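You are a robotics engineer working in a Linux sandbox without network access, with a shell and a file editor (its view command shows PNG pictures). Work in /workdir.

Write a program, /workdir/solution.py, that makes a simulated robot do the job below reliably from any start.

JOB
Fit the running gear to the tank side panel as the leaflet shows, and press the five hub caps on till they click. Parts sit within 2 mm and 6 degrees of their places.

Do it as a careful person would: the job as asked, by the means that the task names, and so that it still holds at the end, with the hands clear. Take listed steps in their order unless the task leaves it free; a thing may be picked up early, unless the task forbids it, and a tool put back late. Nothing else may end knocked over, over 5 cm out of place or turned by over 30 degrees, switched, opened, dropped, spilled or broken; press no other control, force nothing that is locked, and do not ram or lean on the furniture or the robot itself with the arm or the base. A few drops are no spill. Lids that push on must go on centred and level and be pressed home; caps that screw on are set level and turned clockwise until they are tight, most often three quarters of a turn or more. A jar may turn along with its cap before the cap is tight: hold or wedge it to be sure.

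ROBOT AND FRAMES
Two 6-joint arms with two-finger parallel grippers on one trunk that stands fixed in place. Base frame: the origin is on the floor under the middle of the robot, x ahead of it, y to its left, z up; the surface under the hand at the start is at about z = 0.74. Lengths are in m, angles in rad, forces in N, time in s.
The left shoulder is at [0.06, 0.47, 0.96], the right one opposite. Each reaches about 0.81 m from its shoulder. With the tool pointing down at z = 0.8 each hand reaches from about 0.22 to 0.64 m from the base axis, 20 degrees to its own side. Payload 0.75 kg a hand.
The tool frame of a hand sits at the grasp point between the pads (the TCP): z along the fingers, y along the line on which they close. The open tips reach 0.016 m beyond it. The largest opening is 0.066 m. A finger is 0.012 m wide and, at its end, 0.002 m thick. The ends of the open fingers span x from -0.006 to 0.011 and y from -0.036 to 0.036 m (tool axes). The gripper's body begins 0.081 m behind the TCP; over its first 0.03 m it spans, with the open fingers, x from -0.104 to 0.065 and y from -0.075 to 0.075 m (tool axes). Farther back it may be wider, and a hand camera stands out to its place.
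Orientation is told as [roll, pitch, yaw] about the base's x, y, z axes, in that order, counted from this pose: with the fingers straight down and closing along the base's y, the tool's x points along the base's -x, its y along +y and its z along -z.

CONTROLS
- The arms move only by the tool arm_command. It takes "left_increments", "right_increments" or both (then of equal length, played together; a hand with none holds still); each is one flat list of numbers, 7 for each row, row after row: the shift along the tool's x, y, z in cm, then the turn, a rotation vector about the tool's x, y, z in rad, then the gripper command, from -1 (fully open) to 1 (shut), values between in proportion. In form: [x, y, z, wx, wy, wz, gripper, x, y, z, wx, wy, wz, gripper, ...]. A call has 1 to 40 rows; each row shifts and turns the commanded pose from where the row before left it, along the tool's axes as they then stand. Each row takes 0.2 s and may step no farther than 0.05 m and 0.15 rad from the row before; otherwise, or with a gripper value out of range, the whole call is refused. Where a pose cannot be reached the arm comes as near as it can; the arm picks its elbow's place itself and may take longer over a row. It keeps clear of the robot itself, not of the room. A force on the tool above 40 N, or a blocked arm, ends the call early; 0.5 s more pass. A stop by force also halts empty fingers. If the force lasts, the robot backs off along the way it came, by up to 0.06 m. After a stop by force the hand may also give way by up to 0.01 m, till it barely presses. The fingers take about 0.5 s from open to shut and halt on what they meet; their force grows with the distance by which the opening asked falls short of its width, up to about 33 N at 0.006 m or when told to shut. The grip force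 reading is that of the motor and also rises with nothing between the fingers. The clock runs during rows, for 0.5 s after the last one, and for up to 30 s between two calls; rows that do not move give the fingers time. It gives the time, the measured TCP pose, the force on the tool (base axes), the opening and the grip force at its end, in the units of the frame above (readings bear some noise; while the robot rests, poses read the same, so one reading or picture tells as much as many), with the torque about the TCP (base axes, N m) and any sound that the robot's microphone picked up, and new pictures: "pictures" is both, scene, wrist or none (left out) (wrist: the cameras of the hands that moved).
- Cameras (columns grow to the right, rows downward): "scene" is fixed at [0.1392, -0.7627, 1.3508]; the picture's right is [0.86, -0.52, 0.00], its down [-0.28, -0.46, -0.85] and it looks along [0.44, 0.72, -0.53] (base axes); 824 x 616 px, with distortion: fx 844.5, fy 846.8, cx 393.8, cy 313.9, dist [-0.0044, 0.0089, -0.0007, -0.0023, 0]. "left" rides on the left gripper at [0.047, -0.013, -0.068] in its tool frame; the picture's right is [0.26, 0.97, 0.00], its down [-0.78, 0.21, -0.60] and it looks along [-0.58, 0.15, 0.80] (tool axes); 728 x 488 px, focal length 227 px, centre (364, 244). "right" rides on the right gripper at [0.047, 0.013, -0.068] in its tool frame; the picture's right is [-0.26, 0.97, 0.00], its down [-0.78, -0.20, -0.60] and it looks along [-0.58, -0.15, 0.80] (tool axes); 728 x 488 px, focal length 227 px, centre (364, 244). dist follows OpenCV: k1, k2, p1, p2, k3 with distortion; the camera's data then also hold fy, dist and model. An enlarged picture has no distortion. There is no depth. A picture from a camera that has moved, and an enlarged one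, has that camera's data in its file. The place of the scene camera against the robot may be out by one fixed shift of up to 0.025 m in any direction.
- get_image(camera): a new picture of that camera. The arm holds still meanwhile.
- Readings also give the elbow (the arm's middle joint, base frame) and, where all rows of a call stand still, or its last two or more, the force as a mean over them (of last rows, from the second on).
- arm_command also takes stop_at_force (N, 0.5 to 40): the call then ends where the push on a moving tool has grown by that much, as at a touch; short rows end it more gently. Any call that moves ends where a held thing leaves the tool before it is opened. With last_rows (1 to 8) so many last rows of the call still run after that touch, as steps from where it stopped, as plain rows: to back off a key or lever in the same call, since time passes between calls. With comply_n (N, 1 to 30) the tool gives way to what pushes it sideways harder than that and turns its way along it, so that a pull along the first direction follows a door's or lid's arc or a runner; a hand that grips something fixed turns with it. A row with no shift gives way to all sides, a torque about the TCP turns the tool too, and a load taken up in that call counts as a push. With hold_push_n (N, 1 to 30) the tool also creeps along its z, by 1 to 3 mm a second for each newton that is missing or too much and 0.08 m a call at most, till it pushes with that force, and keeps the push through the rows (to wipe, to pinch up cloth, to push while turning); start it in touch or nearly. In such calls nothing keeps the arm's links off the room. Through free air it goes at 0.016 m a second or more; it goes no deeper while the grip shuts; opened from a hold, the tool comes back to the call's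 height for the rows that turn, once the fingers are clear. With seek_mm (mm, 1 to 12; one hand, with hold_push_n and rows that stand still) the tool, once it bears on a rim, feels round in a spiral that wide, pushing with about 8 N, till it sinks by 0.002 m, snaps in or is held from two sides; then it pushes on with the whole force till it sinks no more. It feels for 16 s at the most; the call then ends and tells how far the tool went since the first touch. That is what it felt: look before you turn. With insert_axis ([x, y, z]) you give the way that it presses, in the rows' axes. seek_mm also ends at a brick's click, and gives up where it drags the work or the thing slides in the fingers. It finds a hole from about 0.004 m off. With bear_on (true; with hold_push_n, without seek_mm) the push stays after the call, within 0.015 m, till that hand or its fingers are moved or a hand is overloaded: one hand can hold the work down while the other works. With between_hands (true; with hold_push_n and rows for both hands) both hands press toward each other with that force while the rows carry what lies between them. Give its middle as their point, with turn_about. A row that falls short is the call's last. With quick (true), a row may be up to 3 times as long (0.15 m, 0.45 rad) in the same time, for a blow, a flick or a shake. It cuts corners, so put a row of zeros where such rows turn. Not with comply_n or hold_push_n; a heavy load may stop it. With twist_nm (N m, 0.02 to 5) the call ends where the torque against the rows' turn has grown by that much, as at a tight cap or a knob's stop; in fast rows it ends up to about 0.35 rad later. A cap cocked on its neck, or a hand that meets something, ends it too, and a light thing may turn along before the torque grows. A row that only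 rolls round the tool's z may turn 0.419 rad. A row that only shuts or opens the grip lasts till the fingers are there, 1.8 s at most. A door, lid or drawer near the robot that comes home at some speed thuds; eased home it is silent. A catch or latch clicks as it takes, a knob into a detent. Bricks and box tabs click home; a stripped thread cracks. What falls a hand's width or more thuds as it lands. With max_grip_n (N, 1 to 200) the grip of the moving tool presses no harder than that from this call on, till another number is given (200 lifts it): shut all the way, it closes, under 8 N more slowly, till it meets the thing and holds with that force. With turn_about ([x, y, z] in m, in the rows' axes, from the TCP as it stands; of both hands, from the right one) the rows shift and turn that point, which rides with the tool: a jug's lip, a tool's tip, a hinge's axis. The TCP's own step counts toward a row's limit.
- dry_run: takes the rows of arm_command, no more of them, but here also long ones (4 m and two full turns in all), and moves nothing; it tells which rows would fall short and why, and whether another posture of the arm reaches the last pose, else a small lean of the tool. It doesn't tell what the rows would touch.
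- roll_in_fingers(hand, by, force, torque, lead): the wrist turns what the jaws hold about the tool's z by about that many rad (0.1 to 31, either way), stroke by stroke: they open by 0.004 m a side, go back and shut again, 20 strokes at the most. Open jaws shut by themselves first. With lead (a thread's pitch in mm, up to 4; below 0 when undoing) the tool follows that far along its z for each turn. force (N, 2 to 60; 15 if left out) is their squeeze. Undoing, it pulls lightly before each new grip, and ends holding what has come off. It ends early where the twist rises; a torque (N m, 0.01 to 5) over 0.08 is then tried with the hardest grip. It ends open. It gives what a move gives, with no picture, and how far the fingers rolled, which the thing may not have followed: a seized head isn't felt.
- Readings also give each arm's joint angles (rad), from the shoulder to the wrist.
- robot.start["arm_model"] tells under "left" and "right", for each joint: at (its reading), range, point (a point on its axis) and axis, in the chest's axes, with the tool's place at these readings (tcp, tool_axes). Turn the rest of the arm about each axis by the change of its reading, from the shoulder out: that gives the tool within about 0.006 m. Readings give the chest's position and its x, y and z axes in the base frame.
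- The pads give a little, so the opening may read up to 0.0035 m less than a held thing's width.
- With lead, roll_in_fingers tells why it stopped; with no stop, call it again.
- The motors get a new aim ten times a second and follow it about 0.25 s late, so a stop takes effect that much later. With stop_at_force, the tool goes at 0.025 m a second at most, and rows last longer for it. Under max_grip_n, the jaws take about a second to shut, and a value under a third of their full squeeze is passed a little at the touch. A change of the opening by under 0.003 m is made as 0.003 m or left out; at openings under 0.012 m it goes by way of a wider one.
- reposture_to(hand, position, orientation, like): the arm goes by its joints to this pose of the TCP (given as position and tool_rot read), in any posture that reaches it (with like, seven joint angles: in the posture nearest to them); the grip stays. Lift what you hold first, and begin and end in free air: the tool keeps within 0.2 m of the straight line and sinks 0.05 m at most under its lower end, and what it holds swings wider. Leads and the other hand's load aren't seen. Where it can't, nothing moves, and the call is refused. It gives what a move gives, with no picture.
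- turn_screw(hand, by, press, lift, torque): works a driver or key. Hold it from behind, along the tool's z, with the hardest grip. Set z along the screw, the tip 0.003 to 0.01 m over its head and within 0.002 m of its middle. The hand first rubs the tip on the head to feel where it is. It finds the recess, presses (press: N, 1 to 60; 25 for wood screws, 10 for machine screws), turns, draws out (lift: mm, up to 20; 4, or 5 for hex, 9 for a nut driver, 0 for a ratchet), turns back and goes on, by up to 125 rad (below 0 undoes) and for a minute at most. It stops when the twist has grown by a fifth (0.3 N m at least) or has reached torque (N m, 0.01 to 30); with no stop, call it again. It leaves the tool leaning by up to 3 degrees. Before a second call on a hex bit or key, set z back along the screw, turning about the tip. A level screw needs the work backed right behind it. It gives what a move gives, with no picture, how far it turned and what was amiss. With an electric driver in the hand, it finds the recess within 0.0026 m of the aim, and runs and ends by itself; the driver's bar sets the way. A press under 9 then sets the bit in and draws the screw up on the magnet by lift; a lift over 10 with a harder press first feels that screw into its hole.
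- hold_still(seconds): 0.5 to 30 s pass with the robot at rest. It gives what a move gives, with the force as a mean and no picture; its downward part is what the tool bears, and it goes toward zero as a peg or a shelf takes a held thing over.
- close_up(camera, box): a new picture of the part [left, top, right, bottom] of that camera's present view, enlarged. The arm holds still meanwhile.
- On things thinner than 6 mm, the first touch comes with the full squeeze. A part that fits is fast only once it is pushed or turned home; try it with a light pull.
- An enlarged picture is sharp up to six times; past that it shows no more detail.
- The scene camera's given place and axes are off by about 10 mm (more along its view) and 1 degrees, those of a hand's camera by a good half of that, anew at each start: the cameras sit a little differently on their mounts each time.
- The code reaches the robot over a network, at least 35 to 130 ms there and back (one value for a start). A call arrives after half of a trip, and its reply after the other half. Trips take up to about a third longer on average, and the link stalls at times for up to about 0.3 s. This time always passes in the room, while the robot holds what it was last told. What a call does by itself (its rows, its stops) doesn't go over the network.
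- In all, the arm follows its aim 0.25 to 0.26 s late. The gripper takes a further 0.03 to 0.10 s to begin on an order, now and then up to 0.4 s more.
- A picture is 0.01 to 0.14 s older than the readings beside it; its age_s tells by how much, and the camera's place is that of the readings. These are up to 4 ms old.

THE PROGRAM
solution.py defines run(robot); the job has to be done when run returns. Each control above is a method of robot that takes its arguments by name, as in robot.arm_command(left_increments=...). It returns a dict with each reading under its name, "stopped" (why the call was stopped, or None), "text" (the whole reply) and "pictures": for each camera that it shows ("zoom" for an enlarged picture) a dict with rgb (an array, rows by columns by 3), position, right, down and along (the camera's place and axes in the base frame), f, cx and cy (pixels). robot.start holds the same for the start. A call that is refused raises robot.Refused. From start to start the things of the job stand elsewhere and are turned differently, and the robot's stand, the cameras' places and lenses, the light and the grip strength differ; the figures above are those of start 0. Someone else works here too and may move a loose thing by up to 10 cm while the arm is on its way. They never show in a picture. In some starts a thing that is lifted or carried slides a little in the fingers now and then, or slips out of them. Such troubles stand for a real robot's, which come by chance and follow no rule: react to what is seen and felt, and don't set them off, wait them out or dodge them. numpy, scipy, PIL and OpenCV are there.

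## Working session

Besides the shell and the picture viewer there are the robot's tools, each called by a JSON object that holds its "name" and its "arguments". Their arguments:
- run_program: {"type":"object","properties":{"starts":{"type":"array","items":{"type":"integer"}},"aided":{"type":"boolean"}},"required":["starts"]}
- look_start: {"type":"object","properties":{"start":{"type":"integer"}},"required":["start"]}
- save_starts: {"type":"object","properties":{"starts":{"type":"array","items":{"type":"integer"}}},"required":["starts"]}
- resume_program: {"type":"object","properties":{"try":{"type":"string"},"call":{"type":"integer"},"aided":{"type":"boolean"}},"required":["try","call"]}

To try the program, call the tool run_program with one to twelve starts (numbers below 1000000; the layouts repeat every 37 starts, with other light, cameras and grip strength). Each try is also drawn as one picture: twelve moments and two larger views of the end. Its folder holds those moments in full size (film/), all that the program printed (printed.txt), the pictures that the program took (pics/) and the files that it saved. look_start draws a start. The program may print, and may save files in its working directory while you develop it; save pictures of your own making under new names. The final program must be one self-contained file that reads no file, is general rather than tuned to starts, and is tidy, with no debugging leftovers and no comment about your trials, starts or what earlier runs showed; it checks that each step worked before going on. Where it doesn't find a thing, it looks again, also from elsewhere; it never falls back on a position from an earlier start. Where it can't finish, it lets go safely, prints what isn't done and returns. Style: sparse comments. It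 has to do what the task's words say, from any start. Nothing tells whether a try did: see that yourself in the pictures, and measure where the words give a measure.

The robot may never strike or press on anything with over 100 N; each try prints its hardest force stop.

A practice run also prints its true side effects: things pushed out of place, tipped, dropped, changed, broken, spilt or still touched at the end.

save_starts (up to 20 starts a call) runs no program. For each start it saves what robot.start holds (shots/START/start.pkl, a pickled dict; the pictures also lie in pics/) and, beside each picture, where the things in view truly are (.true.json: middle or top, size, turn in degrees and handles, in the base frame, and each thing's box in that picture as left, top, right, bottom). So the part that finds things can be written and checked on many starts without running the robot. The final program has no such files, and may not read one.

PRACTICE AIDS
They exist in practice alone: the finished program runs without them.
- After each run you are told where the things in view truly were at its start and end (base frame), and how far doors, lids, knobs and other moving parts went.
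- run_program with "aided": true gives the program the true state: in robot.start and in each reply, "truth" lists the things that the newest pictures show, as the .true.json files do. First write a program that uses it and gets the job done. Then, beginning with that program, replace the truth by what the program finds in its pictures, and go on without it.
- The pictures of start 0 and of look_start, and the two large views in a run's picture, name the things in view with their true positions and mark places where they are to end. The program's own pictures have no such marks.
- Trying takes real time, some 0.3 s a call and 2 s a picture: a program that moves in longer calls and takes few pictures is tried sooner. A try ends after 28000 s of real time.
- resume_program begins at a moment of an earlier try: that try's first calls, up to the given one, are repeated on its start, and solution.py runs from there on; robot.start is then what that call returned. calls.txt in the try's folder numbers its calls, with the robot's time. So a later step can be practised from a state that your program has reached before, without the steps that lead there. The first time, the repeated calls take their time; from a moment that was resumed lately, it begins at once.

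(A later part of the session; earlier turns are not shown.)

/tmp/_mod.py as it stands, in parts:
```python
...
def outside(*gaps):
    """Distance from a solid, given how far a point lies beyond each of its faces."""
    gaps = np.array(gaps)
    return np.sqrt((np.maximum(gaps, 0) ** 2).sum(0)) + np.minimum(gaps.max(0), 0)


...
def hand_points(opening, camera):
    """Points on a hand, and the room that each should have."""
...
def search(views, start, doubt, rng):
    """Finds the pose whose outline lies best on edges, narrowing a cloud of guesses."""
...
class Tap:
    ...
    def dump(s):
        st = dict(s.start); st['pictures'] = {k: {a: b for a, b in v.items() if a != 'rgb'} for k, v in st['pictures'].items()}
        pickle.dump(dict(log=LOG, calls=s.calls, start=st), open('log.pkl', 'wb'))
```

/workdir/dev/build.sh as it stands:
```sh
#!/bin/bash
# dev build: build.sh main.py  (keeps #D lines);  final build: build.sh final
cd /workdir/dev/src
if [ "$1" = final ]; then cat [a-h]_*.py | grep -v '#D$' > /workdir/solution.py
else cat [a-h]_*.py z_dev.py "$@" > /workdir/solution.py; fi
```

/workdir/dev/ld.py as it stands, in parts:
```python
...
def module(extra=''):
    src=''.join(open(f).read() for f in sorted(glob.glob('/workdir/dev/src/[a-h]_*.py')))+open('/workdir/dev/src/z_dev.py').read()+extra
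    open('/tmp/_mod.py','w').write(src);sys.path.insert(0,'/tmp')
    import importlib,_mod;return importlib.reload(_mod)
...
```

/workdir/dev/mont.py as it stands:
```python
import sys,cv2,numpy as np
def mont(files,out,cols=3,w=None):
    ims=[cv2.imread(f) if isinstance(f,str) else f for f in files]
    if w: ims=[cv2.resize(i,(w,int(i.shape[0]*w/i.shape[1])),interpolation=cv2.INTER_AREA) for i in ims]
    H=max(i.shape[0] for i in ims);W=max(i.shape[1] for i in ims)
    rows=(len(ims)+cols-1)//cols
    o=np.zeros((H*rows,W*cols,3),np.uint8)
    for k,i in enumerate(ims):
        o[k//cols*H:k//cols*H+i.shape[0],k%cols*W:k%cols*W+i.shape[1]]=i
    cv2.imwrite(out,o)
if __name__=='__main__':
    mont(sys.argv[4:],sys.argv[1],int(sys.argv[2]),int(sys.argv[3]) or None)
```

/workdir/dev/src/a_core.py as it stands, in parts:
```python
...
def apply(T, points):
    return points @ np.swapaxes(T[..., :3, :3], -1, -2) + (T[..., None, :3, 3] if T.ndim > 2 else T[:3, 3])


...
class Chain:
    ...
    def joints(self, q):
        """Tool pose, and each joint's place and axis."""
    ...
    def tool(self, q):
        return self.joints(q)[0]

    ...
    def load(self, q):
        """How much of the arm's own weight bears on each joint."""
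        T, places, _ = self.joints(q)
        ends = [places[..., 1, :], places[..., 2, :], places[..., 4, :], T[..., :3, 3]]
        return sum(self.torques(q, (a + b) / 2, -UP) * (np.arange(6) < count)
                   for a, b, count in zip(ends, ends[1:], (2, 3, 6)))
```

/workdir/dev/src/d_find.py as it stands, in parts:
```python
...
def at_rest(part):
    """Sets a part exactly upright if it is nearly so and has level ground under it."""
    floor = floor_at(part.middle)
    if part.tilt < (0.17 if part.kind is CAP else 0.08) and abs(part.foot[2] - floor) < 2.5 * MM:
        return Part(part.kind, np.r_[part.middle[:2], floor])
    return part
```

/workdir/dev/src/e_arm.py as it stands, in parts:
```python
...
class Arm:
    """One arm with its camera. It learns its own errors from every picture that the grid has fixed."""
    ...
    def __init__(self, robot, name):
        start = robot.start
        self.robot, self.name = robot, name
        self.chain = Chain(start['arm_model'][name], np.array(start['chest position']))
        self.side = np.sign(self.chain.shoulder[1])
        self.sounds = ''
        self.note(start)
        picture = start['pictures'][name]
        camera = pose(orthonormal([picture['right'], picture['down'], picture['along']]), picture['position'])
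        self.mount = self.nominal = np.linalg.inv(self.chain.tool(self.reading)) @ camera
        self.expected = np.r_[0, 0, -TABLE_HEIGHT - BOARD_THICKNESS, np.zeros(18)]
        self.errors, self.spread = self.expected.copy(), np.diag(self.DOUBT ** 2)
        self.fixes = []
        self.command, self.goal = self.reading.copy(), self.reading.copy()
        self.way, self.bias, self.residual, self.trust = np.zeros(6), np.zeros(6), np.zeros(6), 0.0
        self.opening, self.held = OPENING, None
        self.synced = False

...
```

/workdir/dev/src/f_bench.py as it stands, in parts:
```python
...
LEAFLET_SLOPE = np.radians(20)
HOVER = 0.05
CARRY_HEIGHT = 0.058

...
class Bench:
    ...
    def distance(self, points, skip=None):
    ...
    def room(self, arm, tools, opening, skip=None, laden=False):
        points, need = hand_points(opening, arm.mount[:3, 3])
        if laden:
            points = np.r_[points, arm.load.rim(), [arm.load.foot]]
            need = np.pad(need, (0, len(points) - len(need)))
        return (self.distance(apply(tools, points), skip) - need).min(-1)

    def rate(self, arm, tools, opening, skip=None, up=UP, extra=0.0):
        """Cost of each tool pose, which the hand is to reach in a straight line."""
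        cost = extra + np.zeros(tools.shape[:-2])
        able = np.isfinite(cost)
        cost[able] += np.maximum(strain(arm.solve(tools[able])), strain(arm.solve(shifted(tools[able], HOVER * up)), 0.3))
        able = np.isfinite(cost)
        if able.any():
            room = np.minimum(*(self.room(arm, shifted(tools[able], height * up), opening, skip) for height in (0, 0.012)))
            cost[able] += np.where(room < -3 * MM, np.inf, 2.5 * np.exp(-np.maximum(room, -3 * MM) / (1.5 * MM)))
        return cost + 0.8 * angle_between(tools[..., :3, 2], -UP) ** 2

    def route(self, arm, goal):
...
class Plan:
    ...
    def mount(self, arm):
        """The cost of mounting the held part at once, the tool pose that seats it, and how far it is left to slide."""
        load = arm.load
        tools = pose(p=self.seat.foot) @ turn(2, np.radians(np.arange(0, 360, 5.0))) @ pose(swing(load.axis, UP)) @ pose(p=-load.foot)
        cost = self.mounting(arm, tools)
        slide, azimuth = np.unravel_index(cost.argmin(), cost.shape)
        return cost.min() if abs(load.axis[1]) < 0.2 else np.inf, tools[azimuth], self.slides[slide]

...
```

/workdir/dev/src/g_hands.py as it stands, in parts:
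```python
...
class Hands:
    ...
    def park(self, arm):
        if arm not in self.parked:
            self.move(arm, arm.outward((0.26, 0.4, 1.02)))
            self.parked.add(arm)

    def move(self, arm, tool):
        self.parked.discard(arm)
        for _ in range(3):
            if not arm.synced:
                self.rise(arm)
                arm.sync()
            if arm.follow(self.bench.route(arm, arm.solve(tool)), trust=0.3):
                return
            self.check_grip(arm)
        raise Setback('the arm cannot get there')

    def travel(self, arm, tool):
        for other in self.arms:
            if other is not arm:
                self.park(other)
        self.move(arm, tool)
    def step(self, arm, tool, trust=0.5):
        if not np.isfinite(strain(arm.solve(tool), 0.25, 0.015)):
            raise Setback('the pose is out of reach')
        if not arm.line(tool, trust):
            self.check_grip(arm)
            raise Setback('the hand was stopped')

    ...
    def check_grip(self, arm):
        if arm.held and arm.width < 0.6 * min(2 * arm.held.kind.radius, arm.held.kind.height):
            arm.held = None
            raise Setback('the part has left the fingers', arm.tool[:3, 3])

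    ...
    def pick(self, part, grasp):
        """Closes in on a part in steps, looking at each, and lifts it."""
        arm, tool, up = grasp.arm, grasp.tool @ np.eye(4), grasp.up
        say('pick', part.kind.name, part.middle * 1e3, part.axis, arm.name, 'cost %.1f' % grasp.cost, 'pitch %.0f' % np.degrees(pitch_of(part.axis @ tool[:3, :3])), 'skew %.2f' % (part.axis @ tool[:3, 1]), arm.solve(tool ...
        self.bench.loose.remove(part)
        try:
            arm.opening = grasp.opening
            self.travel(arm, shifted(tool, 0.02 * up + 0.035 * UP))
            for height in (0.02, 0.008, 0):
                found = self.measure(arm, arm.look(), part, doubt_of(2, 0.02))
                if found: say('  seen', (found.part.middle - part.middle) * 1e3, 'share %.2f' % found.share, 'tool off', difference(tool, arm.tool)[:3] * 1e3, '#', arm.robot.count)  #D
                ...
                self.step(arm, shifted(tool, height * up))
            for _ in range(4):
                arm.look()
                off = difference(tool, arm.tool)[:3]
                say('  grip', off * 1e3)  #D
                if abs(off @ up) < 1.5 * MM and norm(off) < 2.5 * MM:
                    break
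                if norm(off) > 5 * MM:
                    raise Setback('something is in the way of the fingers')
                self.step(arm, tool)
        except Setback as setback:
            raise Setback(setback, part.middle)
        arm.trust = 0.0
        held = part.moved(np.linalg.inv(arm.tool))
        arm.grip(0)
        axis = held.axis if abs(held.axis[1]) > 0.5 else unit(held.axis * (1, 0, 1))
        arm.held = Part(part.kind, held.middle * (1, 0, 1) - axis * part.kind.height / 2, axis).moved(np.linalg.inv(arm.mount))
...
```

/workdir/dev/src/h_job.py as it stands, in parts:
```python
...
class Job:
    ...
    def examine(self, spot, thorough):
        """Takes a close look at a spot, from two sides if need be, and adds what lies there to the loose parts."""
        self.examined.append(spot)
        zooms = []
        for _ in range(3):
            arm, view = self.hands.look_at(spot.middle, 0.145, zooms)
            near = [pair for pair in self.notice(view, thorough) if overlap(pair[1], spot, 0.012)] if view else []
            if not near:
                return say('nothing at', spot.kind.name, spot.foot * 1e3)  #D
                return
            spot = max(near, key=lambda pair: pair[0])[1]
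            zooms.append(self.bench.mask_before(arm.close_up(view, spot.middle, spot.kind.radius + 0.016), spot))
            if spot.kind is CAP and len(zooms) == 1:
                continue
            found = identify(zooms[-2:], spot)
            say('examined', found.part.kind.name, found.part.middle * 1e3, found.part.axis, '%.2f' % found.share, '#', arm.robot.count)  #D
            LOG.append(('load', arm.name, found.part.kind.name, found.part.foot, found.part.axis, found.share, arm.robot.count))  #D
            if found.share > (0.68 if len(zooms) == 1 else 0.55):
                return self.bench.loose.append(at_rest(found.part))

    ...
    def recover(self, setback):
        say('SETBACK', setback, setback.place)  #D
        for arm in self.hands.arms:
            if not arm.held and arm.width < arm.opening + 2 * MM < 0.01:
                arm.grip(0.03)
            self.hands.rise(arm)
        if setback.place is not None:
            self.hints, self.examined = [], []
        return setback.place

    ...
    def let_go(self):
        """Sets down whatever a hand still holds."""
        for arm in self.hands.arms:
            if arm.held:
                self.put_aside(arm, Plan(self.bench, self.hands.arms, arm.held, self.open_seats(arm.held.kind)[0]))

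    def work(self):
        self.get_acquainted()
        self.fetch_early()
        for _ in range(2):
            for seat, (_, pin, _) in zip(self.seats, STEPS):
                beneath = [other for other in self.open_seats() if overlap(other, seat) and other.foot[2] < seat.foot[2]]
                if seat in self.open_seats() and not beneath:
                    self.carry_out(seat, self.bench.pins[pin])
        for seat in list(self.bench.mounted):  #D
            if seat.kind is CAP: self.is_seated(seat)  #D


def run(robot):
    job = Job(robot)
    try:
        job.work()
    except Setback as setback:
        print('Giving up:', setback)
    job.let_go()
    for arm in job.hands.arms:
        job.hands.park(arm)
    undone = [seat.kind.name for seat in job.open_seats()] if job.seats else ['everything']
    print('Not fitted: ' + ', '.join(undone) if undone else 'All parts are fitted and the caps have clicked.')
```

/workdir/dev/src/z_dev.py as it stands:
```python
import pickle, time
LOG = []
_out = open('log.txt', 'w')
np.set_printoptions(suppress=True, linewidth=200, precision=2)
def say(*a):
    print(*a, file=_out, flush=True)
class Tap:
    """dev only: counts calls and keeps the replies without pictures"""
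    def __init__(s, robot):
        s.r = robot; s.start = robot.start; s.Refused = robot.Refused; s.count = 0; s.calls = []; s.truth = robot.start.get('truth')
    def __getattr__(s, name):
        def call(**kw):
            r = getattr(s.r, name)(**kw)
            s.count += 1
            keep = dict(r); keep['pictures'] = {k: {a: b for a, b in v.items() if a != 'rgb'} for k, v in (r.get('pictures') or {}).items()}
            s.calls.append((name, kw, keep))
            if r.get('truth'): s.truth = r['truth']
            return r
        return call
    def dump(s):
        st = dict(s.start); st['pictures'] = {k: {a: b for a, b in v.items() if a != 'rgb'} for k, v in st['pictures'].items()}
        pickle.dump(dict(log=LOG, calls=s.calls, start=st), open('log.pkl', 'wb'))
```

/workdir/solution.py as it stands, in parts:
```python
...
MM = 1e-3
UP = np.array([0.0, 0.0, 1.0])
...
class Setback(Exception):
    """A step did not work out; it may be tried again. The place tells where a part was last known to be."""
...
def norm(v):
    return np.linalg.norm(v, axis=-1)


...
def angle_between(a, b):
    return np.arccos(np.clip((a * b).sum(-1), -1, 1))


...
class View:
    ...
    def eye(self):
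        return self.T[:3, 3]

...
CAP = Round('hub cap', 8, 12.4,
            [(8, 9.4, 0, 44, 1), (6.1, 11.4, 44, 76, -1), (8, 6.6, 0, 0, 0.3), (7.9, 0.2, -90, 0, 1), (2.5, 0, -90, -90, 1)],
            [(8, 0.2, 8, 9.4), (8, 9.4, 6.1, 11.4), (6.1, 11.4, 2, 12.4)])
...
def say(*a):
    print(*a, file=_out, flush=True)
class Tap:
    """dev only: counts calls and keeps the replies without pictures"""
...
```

```bash
cd /workdir/dev; cat > t30.py <<'E'
import pickle,re,collections
out=pickle.load(open('/workdir/runs/015_start13/probe.pkl','rb'))
c=collections.Counter()
for Q,t in out:
    c[re.sub(r'[-\d.]+','N',t)[:300]]+=1
for k,v in c.most_common(12):print(v,repr(k))
for Q,t in out:
    if 'body' in t: print(t);break
E
python3 t30.py
```

```text
307 'every row is in reach'
7 "right hand would fall short: row N, N (row N: the arm would meet the robot's body; short by N m and N rad; no clear posture reaches the last pose from here; it does with the tool turned by [N, N, N] rad about the base axes)"
6 "right hand would fall short: row N, N (row N: the arm would meet the robot's body; short by N m and N rad; no clear posture reaches the last pose from here)"
5 "right hand would fall short: row N, N, N, N, N, N, N (row N: the arm would meet the robot's body; short by N m and N rad; no clear posture reaches the last pose from here)"
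4 "right hand would fall short: row N, N, N (row N: the arm would meet the robot's body; short by N m and N rad; no clear posture reaches the last pose from here)"
4 "right hand would fall short: row N, N, N, N, N (row N: the arm would meet the robot's body; short by N m and N rad; no clear posture reaches the last pose from here)"
3 "right hand would fall short: row N (row N: the arm would meet the robot's body; short by N m and N rad; no clear posture reaches the last pose from here; it does with the tool turned by [N, N, N] rad about the base axes)"
3 "right hand would fall short: row N, N, N, N (row N: the arm would meet the robot's body; short by N m and N rad; no clear posture reaches the last pose from here)"
3 "right hand would fall short: row N (row N: the arm would meet the robot's body; short by N m and N rad; no clear posture reaches the last pose from here)"
2 "right hand would fall short: row N, N, N, N, N, N (row N: the arm would meet the robot's body; short by N m and N rad; no clear posture reaches the last pose from here)"
2 "right hand would fall short: row N, N, N, N, N, N, N, N (row N: the arm would meet the robot's body; short by N m and N rad; no clear posture reaches the last pose from here)"
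2 "right hand would fall short: row N, N, N (row N: the arm would meet the robot's body; short by N m and N rad; no clear posture reaches the last pose from here; it does with the tool turned by [N, N, N] rad about the base axes)"
right hand would fall short: row 35 (row 35: the arm would meet the robot's body; short by 0.007 m and 0.052 rad; no clear posture reaches the last pose from here; it does with the tool turned by [0.314, 0.401, -0.105] rad about the base axes)
```

```bash
cd /workdir/dev; cat > t30.py <<'E'
from ld import *
import re
S=module()
class R: pass
r=R();r.start=pickle.load(open('/workdir/shots/13/start.pkl','rb'))
a=S.Arm(r,'right')
out=pickle.load(open('/workdir/runs/015_start13/probe.pkl','rb'))
hit=[];free=[]
for Q,t in out:
    m=re.search(r'row (\d+): the arm would meet',t)
    if m:
        k=int(m.group(1));hit.append(Q[k]);free+=list(Q[max(k-3,0):k])
        T,pl,ax=a.chain.joints(Q[k])
        print(k,'tcp',T[:3,3],'wrist',pl[4],'elbow',pl[2],'x',T[:3,0],'z',T[:3,2],'house',S.apply(T,np.array([-.118,0,-.123])), re.search(r'short by [^;]*',t).group(0))
    elif 'every' in t: free+=list(Q[-5:])
    else: print('??',t)
pickle.dump((np.array(hit),np.array(free)),open('/tmp/hf.pkl','wb'))
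E
python3 t30.py
```

```text
35 tcp [ 0.18 -0.41  0.88] wrist [ 0.2  -0.38  1.08] elbow [-0.   -0.51  1.26] x [ 0.59  0.78 -0.22] z [-0.13 -0.17 -0.98] house [ 0.12 -0.48  1.03] short by 0.007 m and 0.052 rad
35 tcp [0.24 0.2  0.81] wrist [0.19 0.08 0.96] elbow [ 0.12 -0.19  1.08] x [-0.31 -0.68 -0.66] z [ 0.27  0.6  -0.75] house [0.25 0.2  0.98] short by 0.013 m and 0.017 rad
30 tcp [ 0.29 -0.14  0.79] wrist [ 0.19 -0.04  0.92] elbow [ 0.13 -0.23  1.14] x [ 0.38 -0.57  0.73] z [ 0.52 -0.52 -0.68] house [ 0.18 -0.01  0.78] short by 0.006 m and 0.052 rad
33 tcp [ 0.19 -0.1   0.79] wrist [ 0.32 -0.12  0.95] elbow [ 0.2  -0.29  1.16] x [-0.76  0.07  0.65] z [-0.64  0.11 -0.76] house [ 0.36 -0.12  0.81] short by 0.009 m and 0.035 rad
33 tcp [0.23 0.01 0.78] wrist [0.2  0.03 0.97] elbow [ 0.13 -0.22  1.12] x [ 0.81 -0.55  0.18] z [ 0.16 -0.09 -0.98] house [0.12 0.09 0.88] short by 0.014 m and 0.07 rad
28 tcp [ 0.21 -0.12  0.81] wrist [ 0.29 -0.26  0.93] elbow [ 0.2  -0.35  1.2 ] x [-0.54  0.36  0.76] z [-0.38  0.7  -0.6 ] house [ 0.33 -0.25  0.8 ] short by 0.003 m and 0.035 rad
33 tcp [ 0.26 -0.17  0.8 ] wrist [ 0.21 -0.09  0.97] elbow [ 0.13 -0.28  1.19] x [ 0.46 -0.75  0.48] z [ 0.28 -0.39 -0.88] house [ 0.17 -0.03  0.85] short by 0.003 m and 0.035 rad
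35 tcp [ 0.25 -0.    0.8 ] wrist [ 0.19 -0.08  0.97] elbow [ 0.13 -0.28  1.19] x [-0.55 -0.7  -0.46] z [ 0.28  0.36 -0.89] house [0.28 0.03 0.96] short by 0.006 m and 0.017 rad
34 tcp [ 0.22 -0.02  0.82] wrist [0.14 0.03 1.  ] elbow [ 0.1  -0.23  1.15] x [-0.78  0.43 -0.45] z [ 0.38 -0.24 -0.89] house [ 0.26 -0.04  0.99] short by 0.005 m and 0.017 rad
34 tcp [ 0.19 -0.04  0.8 ] wrist [0.28 0.01 0.97] elbow [ 0.17 -0.23  1.11] x [ 0.8   0.31 -0.52] z [-0.46 -0.23 -0.86] house [ 0.15 -0.05  0.96] short by 0.012 m and 0.087 rad
34 tcp [ 0.21 -0.34  0.84] wrist [ 0.18 -0.29  1.04] elbow [ 0.07 -0.45  1.27] x [-0.6   0.75 -0.28] z [ 0.16 -0.22 -0.96] house [ 0.26 -0.4   0.99] short by 0.005 m and 0.017 rad
31 tcp [ 0.23 -0.08  0.82] wrist [ 0.17 -0.    0.99] elbow [ 0.11 -0.24  1.16] x [ 0.48 -0.71  0.52] z [ 0.34 -0.39 -0.85] house [0.14 0.05 0.86] short by 0.011 m and 0.052 rad
34 tcp [ 0.19 -0.23  0.82] wrist [ 0.24 -0.21  1.01] elbow [ 0.13 -0.37  1.24] x [ 0.9   0.33 -0.28] z [-0.25 -0.11 -0.96] house [ 0.12 -0.26  0.97] short by 0.007 m and 0.07 rad
29 tcp [ 0.31 -0.15  0.82] wrist [ 0.19 -0.08  0.97] elbow [ 0.13 -0.28  1.19] x [ 0.51 -0.55  0.66] z [ 0.59 -0.34 -0.73] house [ 0.18 -0.04  0.83] short by 0.004 m and 0.035 rad
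32 tcp [ 0.21 -0.07  0.82] wrist [ 0.14 -0.12  1.  ] elbow [ 0.1  -0.31  1.22] x [0.8  0.4  0.44] z [ 0.36  0.27 -0.89] house [ 0.07 -0.15  0.88] short by 0.008 m and 0.052 rad
34 tcp [0.19 0.07 0.85] wrist [0.22 0.06 1.05] elbow [ 0.14 -0.22  1.12] x [ 0.88 -0.45 -0.19] z [-0.17  0.08 -0.98] house [0.1  0.12 0.99] short by 0.004 m and 0.017 rad
32 tcp [ 0.2  -0.45  0.86] wrist [ 0.26 -0.33  1.01] elbow [ 0.13 -0.42  1.26] x [-0.36 -0.65  0.68] z [-0.29 -0.61 -0.74] house [ 0.28 -0.3   0.87] short by 0.008 m and 0.035 rad
33 tcp [ 0.2  -0.38  0.85] wrist [ 0.28 -0.47  1.02] elbow [ 0.11 -0.47  1.26] x [ 0.44 -0.7  -0.56] z [-0.37  0.43 -0.83] house [ 0.2  -0.35  1.02] short by 0.005 m and 0.035 rad
28 tcp [ 0.24 -0.1   0.79] wrist [0.18 0.01 0.95] elbow [ 0.12 -0.22  1.13] x [-0.74  0.35 -0.57] z [ 0.31 -0.56 -0.76] house [ 0.29 -0.07  0.96] short by 0.005 m and 0.035 rad
29 tcp [0.3  0.05 0.81] wrist [0.2  0.09 0.98] elbow [ 0.13 -0.19  1.06] x [ 0.7  -0.48  0.53] z [ 0.52 -0.17 -0.84] house [0.16 0.13 0.85] short by 0.004 m and 0.017 rad
35 tcp [ 0.19 -0.18  0.81] wrist [ 0.18 -0.18  1.01] elbow [ 0.11 -0.36  1.24] x [-1.   -0.02 -0.03] z [ 0.03  0.   -1.  ] house [ 0.3  -0.18  0.94] short by 0.008 m and 0.017 rad
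30 tcp [ 0.22 -0.32  0.77] wrist [ 0.29 -0.23  0.94] elbow [ 0.19 -0.34  1.2 ] x [-0.53 -0.62  0.57] z [-0.36 -0.44 -0.82] house [ 0.32 -0.19  0.81] short by 0.005 m and 0.017 rad
29 tcp [0.29 0.01 0.83] wrist [ 0.15 -0.    0.98] elbow [ 0.11 -0.24  1.16] x [ 0.73 -0.23  0.64] z [ 0.67  0.06 -0.74] house [0.12 0.03 0.85] short by 0.006 m and 0.035 rad
34 tcp [ 0.19 -0.04  0.76] wrist [0.34 0.   0.88] elbow [ 0.21 -0.22  1.04] x [-0.6  -0.21  0.77] z [-0.73 -0.24 -0.64] house [0.35 0.01 0.74] short by 0.007 m and 0.017 rad
31 tcp [0.24 0.15 0.8 ] wrist [0.22 0.08 0.98] elbow [ 0.14 -0.2   1.07] x [-0.22 -0.9  -0.38] z [ 0.09  0.37 -0.92] house [0.25 0.21 0.96] short by 0.007 m and 0.017 rad
31 tcp [ 0.22 -0.36  0.84] wrist [ 0.22 -0.27  1.02] elbow [ 0.11 -0.41  1.26] x [-0.16 -0.88  0.44] z [-0.04 -0.44 -0.9 ] house [ 0.24 -0.2   0.9 ] short by 0.003 m and 0.017 rad
34 tcp [ 0.25 -0.09  0.79] wrist [ 0.16 -0.06  0.97] elbow [ 0.11 -0.27  1.18] x [ 0.84 -0.29  0.46] z [ 0.44 -0.13 -0.89] house [ 0.09 -0.04  0.85] short by 0.01 m and 0.07 rad
33 tcp [0.22 0.03 0.8 ] wrist [0.21 0.01 1.  ] elbow [ 0.13 -0.24  1.15] x [-0.49 -0.86 -0.13] z [ 0.06  0.11 -0.99] house [0.27 0.12 0.94] short by 0.014 m and 0.017 rad
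29 tcp [ 0.24 -0.12  0.78] wrist [ 0.22 -0.1   0.98] elbow [ 0.14 -0.29  1.2 ] x [ 0.65 -0.75  0.14] z [ 0.12 -0.08 -0.99] house [ 0.15 -0.02  0.88] short by 0.008 m and 0.052 rad
33 tcp [ 0.19 -0.21  0.85] wrist [ 0.15 -0.16  1.04] elbow [ 0.09 -0.37  1.25] x [-0.64  0.7  -0.31] z [ 0.18 -0.26 -0.95] house [ 0.24 -0.26  1.01] short by 0.006 m and 0.035 rad
29 tcp [ 0.27 -0.35  0.77] wrist [ 0.22 -0.22  0.92] elbow [ 0.17 -0.31  1.2 ] x [ 0.06 -0.75  0.66] z [ 0.22 -0.63 -0.74] house [ 0.23 -0.18  0.78] short by 0.006 m and 0.052 rad
29 tcp [ 0.27 -0.07  0.81] wrist [0.19 0.04 0.95] elbow [ 0.13 -0.21  1.1 ] x [ 0.29 -0.66  0.69] z [ 0.38 -0.59 -0.71] house [0.19 0.08 0.81] short by 0.006 m and 0.035 rad
35 tcp [0.19 0.1  0.84] wrist [0.11 0.01 0.99] elbow [ 0.08 -0.24  1.16] x [0.53 0.6  0.61] z [ 0.4   0.46 -0.8 ] house [ 0.08 -0.03  0.86] short by 0.019 m and 0.105 rad
34 tcp [ 0.23 -0.04  0.78] wrist [ 0.25 -0.02  0.97] elbow [ 0.15 -0.25  1.15] x [ 0.76  0.64 -0.13] z [-0.09 -0.09 -0.99] house [ 0.15 -0.1   0.91] short by 0.004 m and 0.035 rad
34 tcp [ 0.21 -0.17  0.79] wrist [ 0.2  -0.18  0.98] elbow [ 0.12 -0.34  1.23] x [0.96 0.27 0.08] z [ 0.08  0.03 -1.  ] house [ 0.09 -0.21  0.9 ] short by 0.007 m and 0.07 rad
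34 tcp [0.2  0.01 0.84] wrist [0.21 0.01 1.04] elbow [ 0.13 -0.25  1.17] x [-0.87 -0.49  0.03] z [-0.02 -0.01 -1.  ] house [0.31 0.06 0.96] short by 0.006 m and 0.0 rad
34 tcp [0.2  0.18 0.84] wrist [0.26 0.08 1.01] elbow [ 0.16 -0.2   1.06] x [-0.51  0.64  0.57] z [-0.33  0.47 -0.82] house [0.3  0.04 0.88] short by 0.018 m and 0.052 rad
35 tcp [ 0.2  -0.47  0.88] wrist [ 0.21 -0.41  1.07] elbow [-0.01 -0.5   1.26] x [-0.29 -0.92  0.27] z [-0.08 -0.25 -0.96] house [ 0.24 -0.33  0.97] short by 0.009 m and 0.035 rad
32 tcp [0.25 0.1  0.78] wrist [0.21 0.04 0.97] elbow [ 0.14 -0.21  1.11] x [0.67 0.64 0.37] z [ 0.2   0.33 -0.92] house [ 0.15 -0.01  0.85] short by 0.014 m and 0.087 rad
34 tcp [0.24 0.04 0.81] wrist [0.14 0.1  0.98] elbow [ 0.1  -0.19  1.07] x [ 0.7  -0.44  0.56] z [ 0.48 -0.28 -0.83] house [0.1  0.13 0.85] short by 0.007 m and 0.035 rad
29 tcp [ 0.24 -0.26  0.77] wrist [ 0.24 -0.26  0.97] elbow [ 0.15 -0.37  1.24] x [-0.66 -0.75  0.04] z [-0.03 -0.03 -1.  ] house [ 0.32 -0.17  0.89] short by 0.005 m and 0.0 rad
31 tcp [ 0.23 -0.13  0.8 ] wrist [ 0.22 -0.07  0.99] elbow [ 0.13 -0.28  1.19] x [-0.47  0.83 -0.3 ] z [ 0.07 -0.31 -0.95] house [ 0.28 -0.19  0.96] short by 0.006 m and 0.035 rad
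34 tcp [ 0.23 -0.22  0.8 ] wrist [ 0.24 -0.24  1.  ] elbow [ 0.13 -0.38  1.24] x [ 0.48 -0.87 -0.11] z [-0.06  0.09 -0.99] house [ 0.18 -0.13  0.93] short by 0.004 m and 0.017 rad
```

View /workdir/runs/014_start37/film.png

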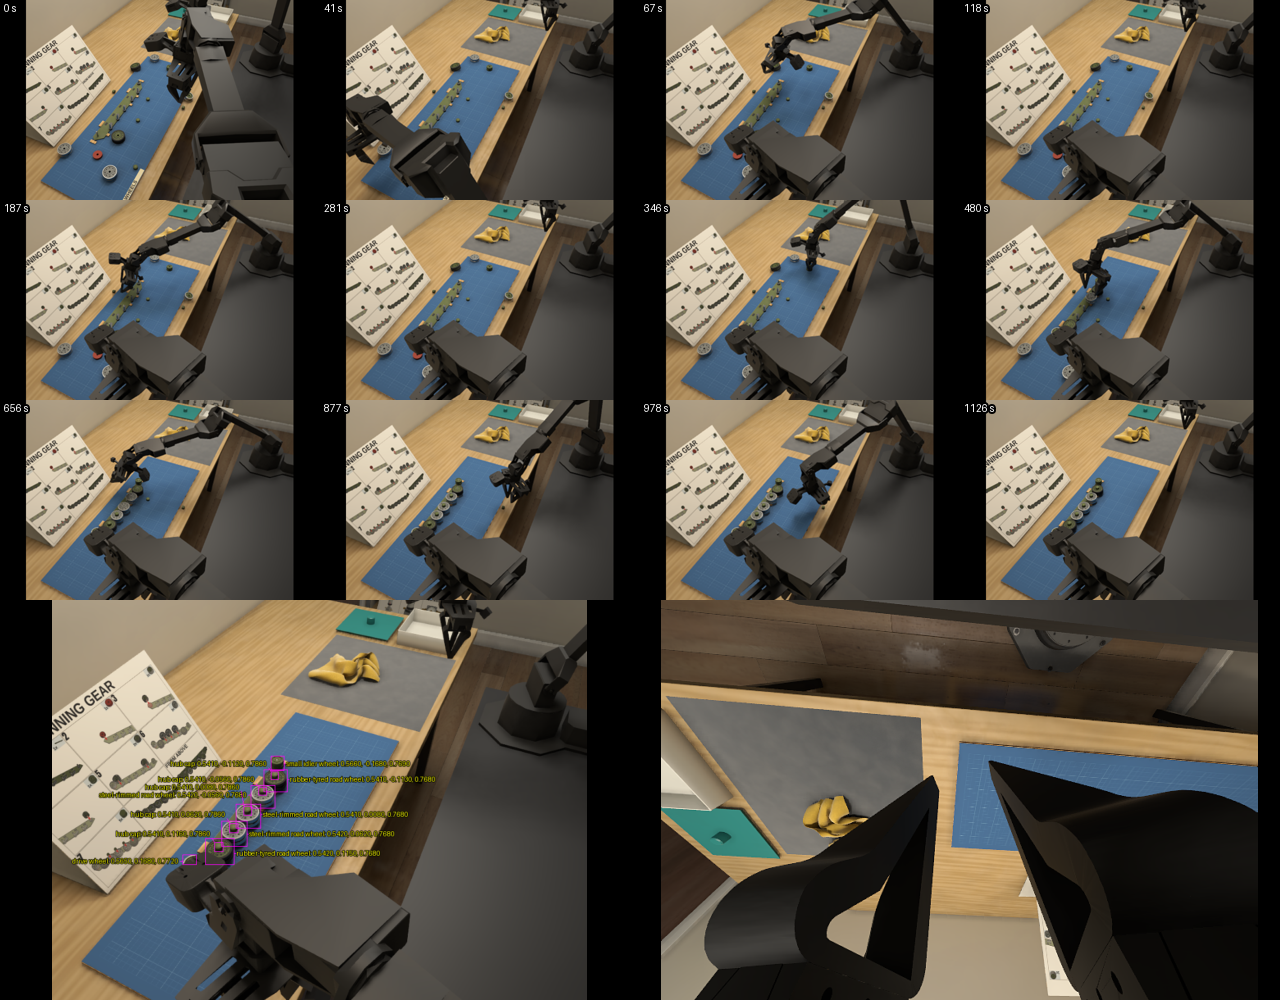

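```bash
cd /workdir/dev; cat > t31.py <<'E'
from ld import *
S=module()
class R: pass
r=R();r.start=pickle.load(open('/workdir/shots/13/start.pkl','rb'))
a=S.Arm(r,'right')
hit,free=pickle.load(open('/tmp/hf.pkl','rb'))
hit=np.r_[hit,[[1.28,.82,1.94,-1.66,.72,2.62]]]
pts,need=S.hand_points(0.066,a.mount[:3,3])
ext=np.zeros(len(pts));ext[-3]=.012;ext[-2:]=.035
def P(q): return S.apply(a.chain.tool(q),pts)
Ph,Pf=P(hit),P(free)
res=[]
for x0 in np.arange(.1,.24,.01):
  for z0 in np.arange(.76,.95,.01):
    dh=(S.outside(Ph[...,0]-x0,Ph[...,2]-z0)-ext).min(1);df=(S.outside(Pf[...,0]-x0,Pf[...,2]-z0)-ext).min(1)
    res.append(((df<dh.max()).sum(),x0,z0,dh.max(),dh.min(),df.min(),dh.std()))
for r_ in sorted(res)[:10]:print(np.round(r_,3).tolist(),len(free))
_,x0,z0,*_=sorted(res)[0]
dh=(S.outside(Ph[...,0]-x0,Ph[...,2]-z0)-ext);print(np.sort(dh.min(1))*1e3, dh.argmin(1),len(pts))
E
python3 t31.py
```

```text
[79.0, 0.13, 0.83, 0.045, 0.001, 0.006, 0.011] 1664
[82.0, 0.11, 0.82, 0.066, 0.011, 0.017, 0.014] 1664
[87.0, 0.12, 0.82, 0.06, 0.011, 0.016, 0.011] 1664
[88.0, 0.1, 0.82, 0.075, 0.013, 0.023, 0.016] 1664
[88.0, 0.14, 0.83, 0.039, 0.001, 0.006, 0.009] 1664
[88.0, 0.15, 0.84, 0.027, -0.009, -0.004, 0.009] 1664
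[90.0, 0.1, 0.81, 0.081, 0.022, 0.03, 0.014] 1664
[92.0, 0.14, 0.84, 0.035, -0.009, -0.004, 0.011] 1664
[94.0, 0.12, 0.83, 0.055, 0.001, 0.006, 0.013] 1664
[95.0, 0.13, 0.82, 0.053, 0.011, 0.016, 0.009] 1664
[ 1.33  2.71 11.23 11.79 12.05 15.41 21.85 23.05 24.51 26.38 26.84 27.   27.27 28.19 28.66 29.26 30.38 30.51 30.68 30.84 31.41 32.36 32.78 33.63 34.58 34.77 36.82 37.12 37.37 38.02 38.39 39.02 39.83
 39.84 40.67 40.98 41.26 41.34 41.64 42.04 42.36 43.76 45.38 45.43] [ 63 121 125  99 129 105 125 121 105  63 103 129  67 125 129  10  27   9 106 125  51  52 129  45  52  14 129  51 129 101 114 125  67  70  70  48  99  27 126 129  52 106  15 140] 141
```

```bash
cd /workdir/dev; cat >> t31.py <<'E'
print()
x0,z0=.15,.84
dh=(S.outside(Ph[...,0]-x0,Ph[...,2]-z0)-ext)
for i in np.argsort(dh.min(1)):
    j=dh[i].argmin();print('%5.1f'%(dh[i,j]*1e3),Ph[i,j]*1e3,pts[j]*1e3)
E
python3 t31.py | tail -45
```

```text
 -8.8 [141.19  -1.08 830.98] [-106.   30.  -97.]
 -8.7 [106.36 -72.96 831.33] [-106.   30.  -97.]
 -7.3 [104.29  87.83 832.71] [-106.   30.  -97.]
 -5.3 [141.11  24.85 834.67] [-106.  -30.  -97.]
  0.4 [141.36 114.28 840.42] [-12.42 -49.09 -15.  ]
  1.8 [125.47  12.03 841.79] [-106.   30.  -97.]
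  3.1 [153.13  36.31 838.1 ] [ 26.89  59.44 -38.  ]
  7.2 [ 152.72 -232.63  846.7 ] [ 11.31 -40.91   3.  ]
  7.5 [157.47 163.79 839.79] [  9.8  -37.73  10.  ]
  7.5 [150.58 -53.51 847.47] [ 26.89 -59.44 -38.  ]
  7.7 [142.77 105.84 847.74] [-118.   30. -123.]
  8.3 [151.98 -32.75 848.06] [-20.89 -59.44 -38.  ]
  9.0 [158.42 163.56 843.08] [ 28.57  63.   -65.  ]
  9.3 [159.26 -31.63 781.14] [-118.   30. -123.]
  9.5 [147.79 -50.86 849.48] [-118.   30. -123.]
  9.9 [ 155.73 -114.08  848.02] [ 32.86 -63.   -50.  ]
 10.4 [160.38  63.04 812.52] [-118.   30. -123.]
 10.7 [160.68 -65.92 828.51] [-118.   30. -123.]
 10.8 [151.78 -25.28 850.64] [-30.  75. -81.]
 11.9 [ 157.62 -120.22  849.19] [ 26.89  59.44 -38.  ]
 12.8 [162.78 -15.41 753.58] [ 8.5 35.  16. ]
 13.6 [ 154.97 -139.46  852.69] [-30.  75. -81.]
 14.4 [ 164.38 -106.99  833.65] [ 32.86 -63.   -50.  ]
 14.7 [151.    -7.61 854.63] [ 30.  75. -81.]
 14.8 [164.77  -8.9  783.53] [ -1.5 -35.   16. ]
 15.2 [ 164.4  -354.3   844.91] [ 13.03 -44.55  -5.  ]
 15.3 [164.96  42.17 843.21] [-3.61 37.73 10.  ]
 15.5 [ 199.56 -140.93  849.92] [   0.    0. -140.]
 16.9 [166.94 119.03 833.65] [ 32.86  63.   -50.  ]
 17.4 [ 166.32 -184.04  845.97] [-16.3  -54.09 -26.  ]
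 18.0 [ 168.02 -243.62  826.12] [ 32.86  63.   -50.  ]
 18.2 [ 168.21 -117.3   833.7 ] [-23.77 -63.   -50.  ]
 18.4 [ 168.36 -393.02  840.75] [-1.5 35.  16. ]
 18.6 [167.27  37.43 847.04] [13.03 44.55 -5.  ]
 19.0 [ 167.05 -447.63  848.35] [ 3.5 35.  16. ]
 19.7 [ 169.68 -278.75  833.63] [ 32.86  63.   -50.  ]
 19.7 [ 169.63 -171.62  841.5 ] [ 26.89 -59.44 -38.  ]
 20.1 [ 166.56 -321.75  851.38] [-16.3   54.09 -26.  ]
 20.7 [ 170.67 -131.58  785.74] [  8.5 -35.   16. ]
 20.8 [ 170.78 -235.47  840.22] [-20.89  59.44 -38.  ]
 23.8 [173.76  -2.16 827.88] [-23.77 -63.   -50.  ]
 25.4 [ 175.38 -288.64  798.36] [-30.  75. -81.]
 25.5 [ 161.38 -457.04  862.87] [-1.5 35.  16. ]
 26.7 [ 150.9  -388.08  866.66] [  8.5 -35.   16. ]
```

```bash
cd /workdir; df -h . | tail -1; du -sh runs/014_start13; python3 - <<'E'
import pickle
for n in (0,1,5,9,20,31):
    s=pickle.load(open('/workdir/shots/%d/start.pkl'%n,'rb'));print(s['chest position'],s['chest axes'],s['arm_model']['right']['point'][1])
E
sed -n 1,60p runs/014_start37/log.txt | cut -c1-170
```

```text
/dev/vda        252G  3.1G   79G   4% /
154M	runs/014_start13
[0.0001, -0.0001, 0.9601] [[1.0, 0.0, 0.0], [0.0, 1.0, 0.0], [0.0, 0.0, 1.0]] [0.06, -0.47, 0.0]
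[-0.0, 0.0, 0.9599] [[1.0, 0.0, 0.0], [0.0, 1.0, 0.0], [0.0, 0.0, 1.0]] [0.06, -0.47, 0.0]
[-0.0, 0.0, 0.96] [[1.0, 0.0, 0.0], [0.0, 1.0, 0.0], [0.0, 0.0, 1.0]] [0.06, -0.47, 0.0]
[-0.0002, 0.0001, 0.9596] [[1.0, 0.0, 0.0], [0.0, 1.0, 0.0], [0.0, 0.0, 1.0]] [0.06, -0.47, 0.0]
[0.0, 0.0, 0.9599] [[1.0, 0.0004, 0.0], [-0.0004, 1.0, 0.0], [0.0, 0.0, 1.0]] [0.06, -0.47, 0.0]
[0.0001, -0.0, 0.96] [[1.0, 0.0, 0.0], [0.0, 1.0, 0.0], [0.0, 0.0, 1.0]] [0.06, -0.47, 0.0]
board [0.5 0. ] 40.327587 35.612114
board [0.5 0. ] 42.937668 39.201294
leaflet 0.7572921 [219.   66.5   0. ] 3.0000000000000004
panel 0.6949625 [75.   0.5  0. ] 0.25
  pin [ 80.07 168.73  -0.  ] 0.69
  pin [ 56.26 116.64   0.  ] 0.84
  pin [56.73 62.7   0.  ] 0.90
  pin [56.52  8.26  0.  ] 0.87
  pin [  56.51 -111.83    0.  ] 0.87
  pin [  80.98 -167.52   -0.  ] 0.60
  errors [0.43 0.17 0.33 0.33 0.31 0.74]
  errors [0.32 0.07 0.37 0.2  0.34]
panel [75.98  0.28  0.  ] [array([ 80.26, 168.98]), array([  80.7 , -168.42])]
    hub ca (0, 180, 40, 90) 0.350 0.85 tilt 0
examined hub cap [-23.08  32.49   5.34] [ 0.01 -0.01  1.  ] 0.85 # 57
    hub ca (0, 180, 40, 90) 0.378 0.87 tilt 1
examined hub cap [ -4.88 -94.7    5.49] [-0.   -0.01  1.  ] 0.87 # 63
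    steel- (0,) 0.201 0.86 tilt 0
examined steel-rimmed wheel [  98.55 -380.86   11.75] [0.01 0.   1.  ] 0.86 # 66
    rubber (0,) 0.033 0.35 tilt 1
    drive  (0,) 0.039 0.30 tilt 0
    idler  (0,) 0.253 0.97 tilt 0
examined idler wheel [  -5.71 -340.54   10.68] [0. 0. 1.] 0.97 # 69
    hub ca (0, 180, 40, 90) 0.382 0.74 tilt 89
examined hub cap [165.66 -75.91  -0.18] [0.99 0.15 0.01] 0.74 # 75
    final  (0,) 0.212 0.90 tilt 1
examined final drive cover [ 30.89 239.     5.68] [-0.02 -0.    1.  ] 0.90 # 79
    steel- (0,) 0.197 0.85 tilt 2
examined steel-rimmed wheel [-51.42 280.74  11.18] [0.02 0.03 1.  ] 0.85 # 82
    hub ca (0, 180, 40, 90) 0.346 0.87 tilt 0
examined hub cap [-116.59  221.98    5.88] [-0.  0.  1.] 0.87 # 88
    steel- (0,) 0.216 0.82 tilt 2
examined steel-rimmed wheel [148.77 276.26  10.85] [ 0.01 -0.03  1.  ] 0.82 # 91
    rubber (0,) 0.202 0.84 tilt 0
    drive  (0,) 0.084 0.49 tilt 5
    idler  (0,) 0.023 0.32 tilt 5
examined rubber-tyred wheel [  3.05 142.09  10.88] [ 0. -0.  1.] 0.84 # 94
    hub ca (0, 180, 40, 90) 0.300 0.71 tilt 90
    hub ca (20, 65, 135) 0.264 0.62 tilt 88
examined hub cap [-166.22 -120.16   -0.23] [-0.99 -0.16 -0.  ] 0.71 # 101
    rubber (0,) 0.048 0.30 tilt 5
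    drive  (0,) 0.250 0.98 tilt 14
    idler  (0,) 0.099 0.43 tilt 9
examined drive wheel [-164.76 -187.23    6.38] [-0.24 -0.01  0.97] 0.98 # 104
    rubber (0,) 0.203 0.90 tilt 17
    drive  (0,) 0.045 0.44 tilt 4
    idler  (0,) -0.001 0.28 tilt 1
examined rubber-tyred wheel [ 155.59 -271.94    9.78] [0.29 0.   0.96] 0.90 # 107
early? hub cap [165.66 -75.91  -0.18] 19.2 18.7
pick final drive cover [ 30.89 239.     5.  ] [0. 0. 1.] left cost 2.8 pitch 14 skew 0.00 [-0.44  0.91  1.34 -0.06  0.71  0.05] # 107
  seen [0.14 0.03 0.34] share 0.89 tool off [-1.22  3.64 52.02] # 111
  seen [ 0.09 -0.03  0.34] share 0.85 tool off [ 1.05  1.41 20.76] # 114
  seen [-0.01 -0.01  0.45] share 0.84 tool off [0.53 0.86 8.22] # 117
  grip [-0.15  0.81 -0.23]
  load [ 3.16  0.16 12.83] [13.44 -0.42] share 0.70  w 32.7 at [ 30.43 238.06  56.47] tilt 0.3 # 123
mount final drive cover [ 80.26 168.98   4.  ] cost 1.4 0.005 [-0.51  1.14  0.86 -0.05  0.96 -0.01]
  load [ 3.09  0.26 12.94] [13.57 -0.2 ] share 0.71  w 32.7 at [ 79.07 168.66  54.87] tilt 0.2 # 126
  over [-1.19 -0.33 20.87]
  load [ 3.1   0.27 12.92] [13.56 -0.01] share 0.68  w 32.7 at [ 79.01 168.89  42.28] tilt 0.6 # 129
  over [-1.25 -0.09  8.28]
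```

```bash
cd /workdir/dev/src; python3 - <<'E'
import re
def sub(f,a,b):
    s=open(f).read();assert s.count(a)==1,(f,a,s.count(a));open(f,'w').write(s.replace(a,b))
sub('f_bench.py',"""        return (self.distance(apply(tools, points), skip) - need).min(-1)
""","""        points = apply(tools, points)
        ahead, _, above = np.moveaxis(points - arm.shoulder - TRUNK_EDGE, -1, 0)
        return (np.minimum(self.distance(points, skip), outside(ahead, above) - 0.028) - need).min(-1)
""")
sub('f_bench.py',"""HOVER = 0.05
""","""TRUNK_EDGE = np.array([0.09, 0, -0.12])  # the slab that the arms stand on, from a shoulder
HOVER = 0.05
""")
sub('f_bench.py',"""        return cost + 0.8 * angle_between(tools[..., :3, 2], -UP) ** 2
""","""        for failed in arm.failures:
            turned = 3 - (tools[..., :3, :3] * failed[:3, :3]).sum((-1, -2))
            cost += 4 * np.exp(-(norm(tools[..., :2, 3] - failed[:2, 3]) / 0.04) ** 2 - turned / 0.4 ** 2)
        return cost + 0.8 * angle_between(tools[..., :3, 2], -UP) ** 2
""")
sub('e_arm.py',"""        self.fixes = []
        self.command""","""        self.fixes, self.failures = [], []
        self.command""")
sub('g_hands.py',"""            self.check_grip(arm)
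        raise Setback('the arm cannot get there')
""","""            self.check_grip(arm)
        self.fail(arm, tool, 'the arm cannot get there')

    def fail(self, arm, tool, why):
        arm.failures.append(tool)
        raise Setback(why)
""")
sub('g_hands.py',"raise Setback('the pose is out of reach')","self.fail(arm, tool, 'the pose is out of reach')")
sub('g_hands.py',"raise Setback('the hand was stopped')","self.fail(arm, tool, 'the hand was stopped')")
sub('g_hands.py',"raise Setback('something is in the way of the fingers')","self.fail(arm, tool, 'something is in the way of the fingers')")
sub('g_hands.py',"grasp.tool @ np.eye(4)","grasp.tool")
sub('d_find.py',"(0.17 if part.kind is CAP","(0.3 if part.kind is CAP")
sub('h_job.py',"""                return say('nothing at', spot.kind.name, spot.foot * 1e3)  #D
""","""                say('nothing at', spot.kind.name, spot.foot * 1e3)  #D
""")
sub('h_job.py',"if not arm.held and arm.width < arm.opening + 2 * MM < 0.01:","if not arm.held and arm.opening == 0:")
sub('h_job.py',"""    job.let_go()
    for arm in job.hands.arms:
        job.hands.park(arm)
""","""    job.withdraw()
""")
sub('h_job.py',"""    def work(self):
""","""    def withdraw(self):
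        \"\"\"Leaves both hands empty and out of the way.\"\"\"
        for _ in range(3):
            try:
                self.let_go()
                for arm in self.hands.arms:
                    self.hands.park(arm)
                return
            except Setback as setback:
                self.recover(setback)

    def work(self):
""")
E
cat > x_main.py <<'E'
_run = run
def run(robot):
    robot = Tap(robot); t0 = time.process_time()
    try: _run(robot)
    except Exception:
        import traceback; say('CRASH', traceback.format_exc()); raise
    finally:
        say('calls', robot.count, 'time', robot.calls[-1][2].get('time_s'), 'cpu %.0f' % (time.process_time() - t0)); robot.dump()
E
cd ..; ./build.sh x_main.py; python3 -c "import ast;ast.parse(open('/workdir/solution.py').read())"
```

```text
(no output)
```

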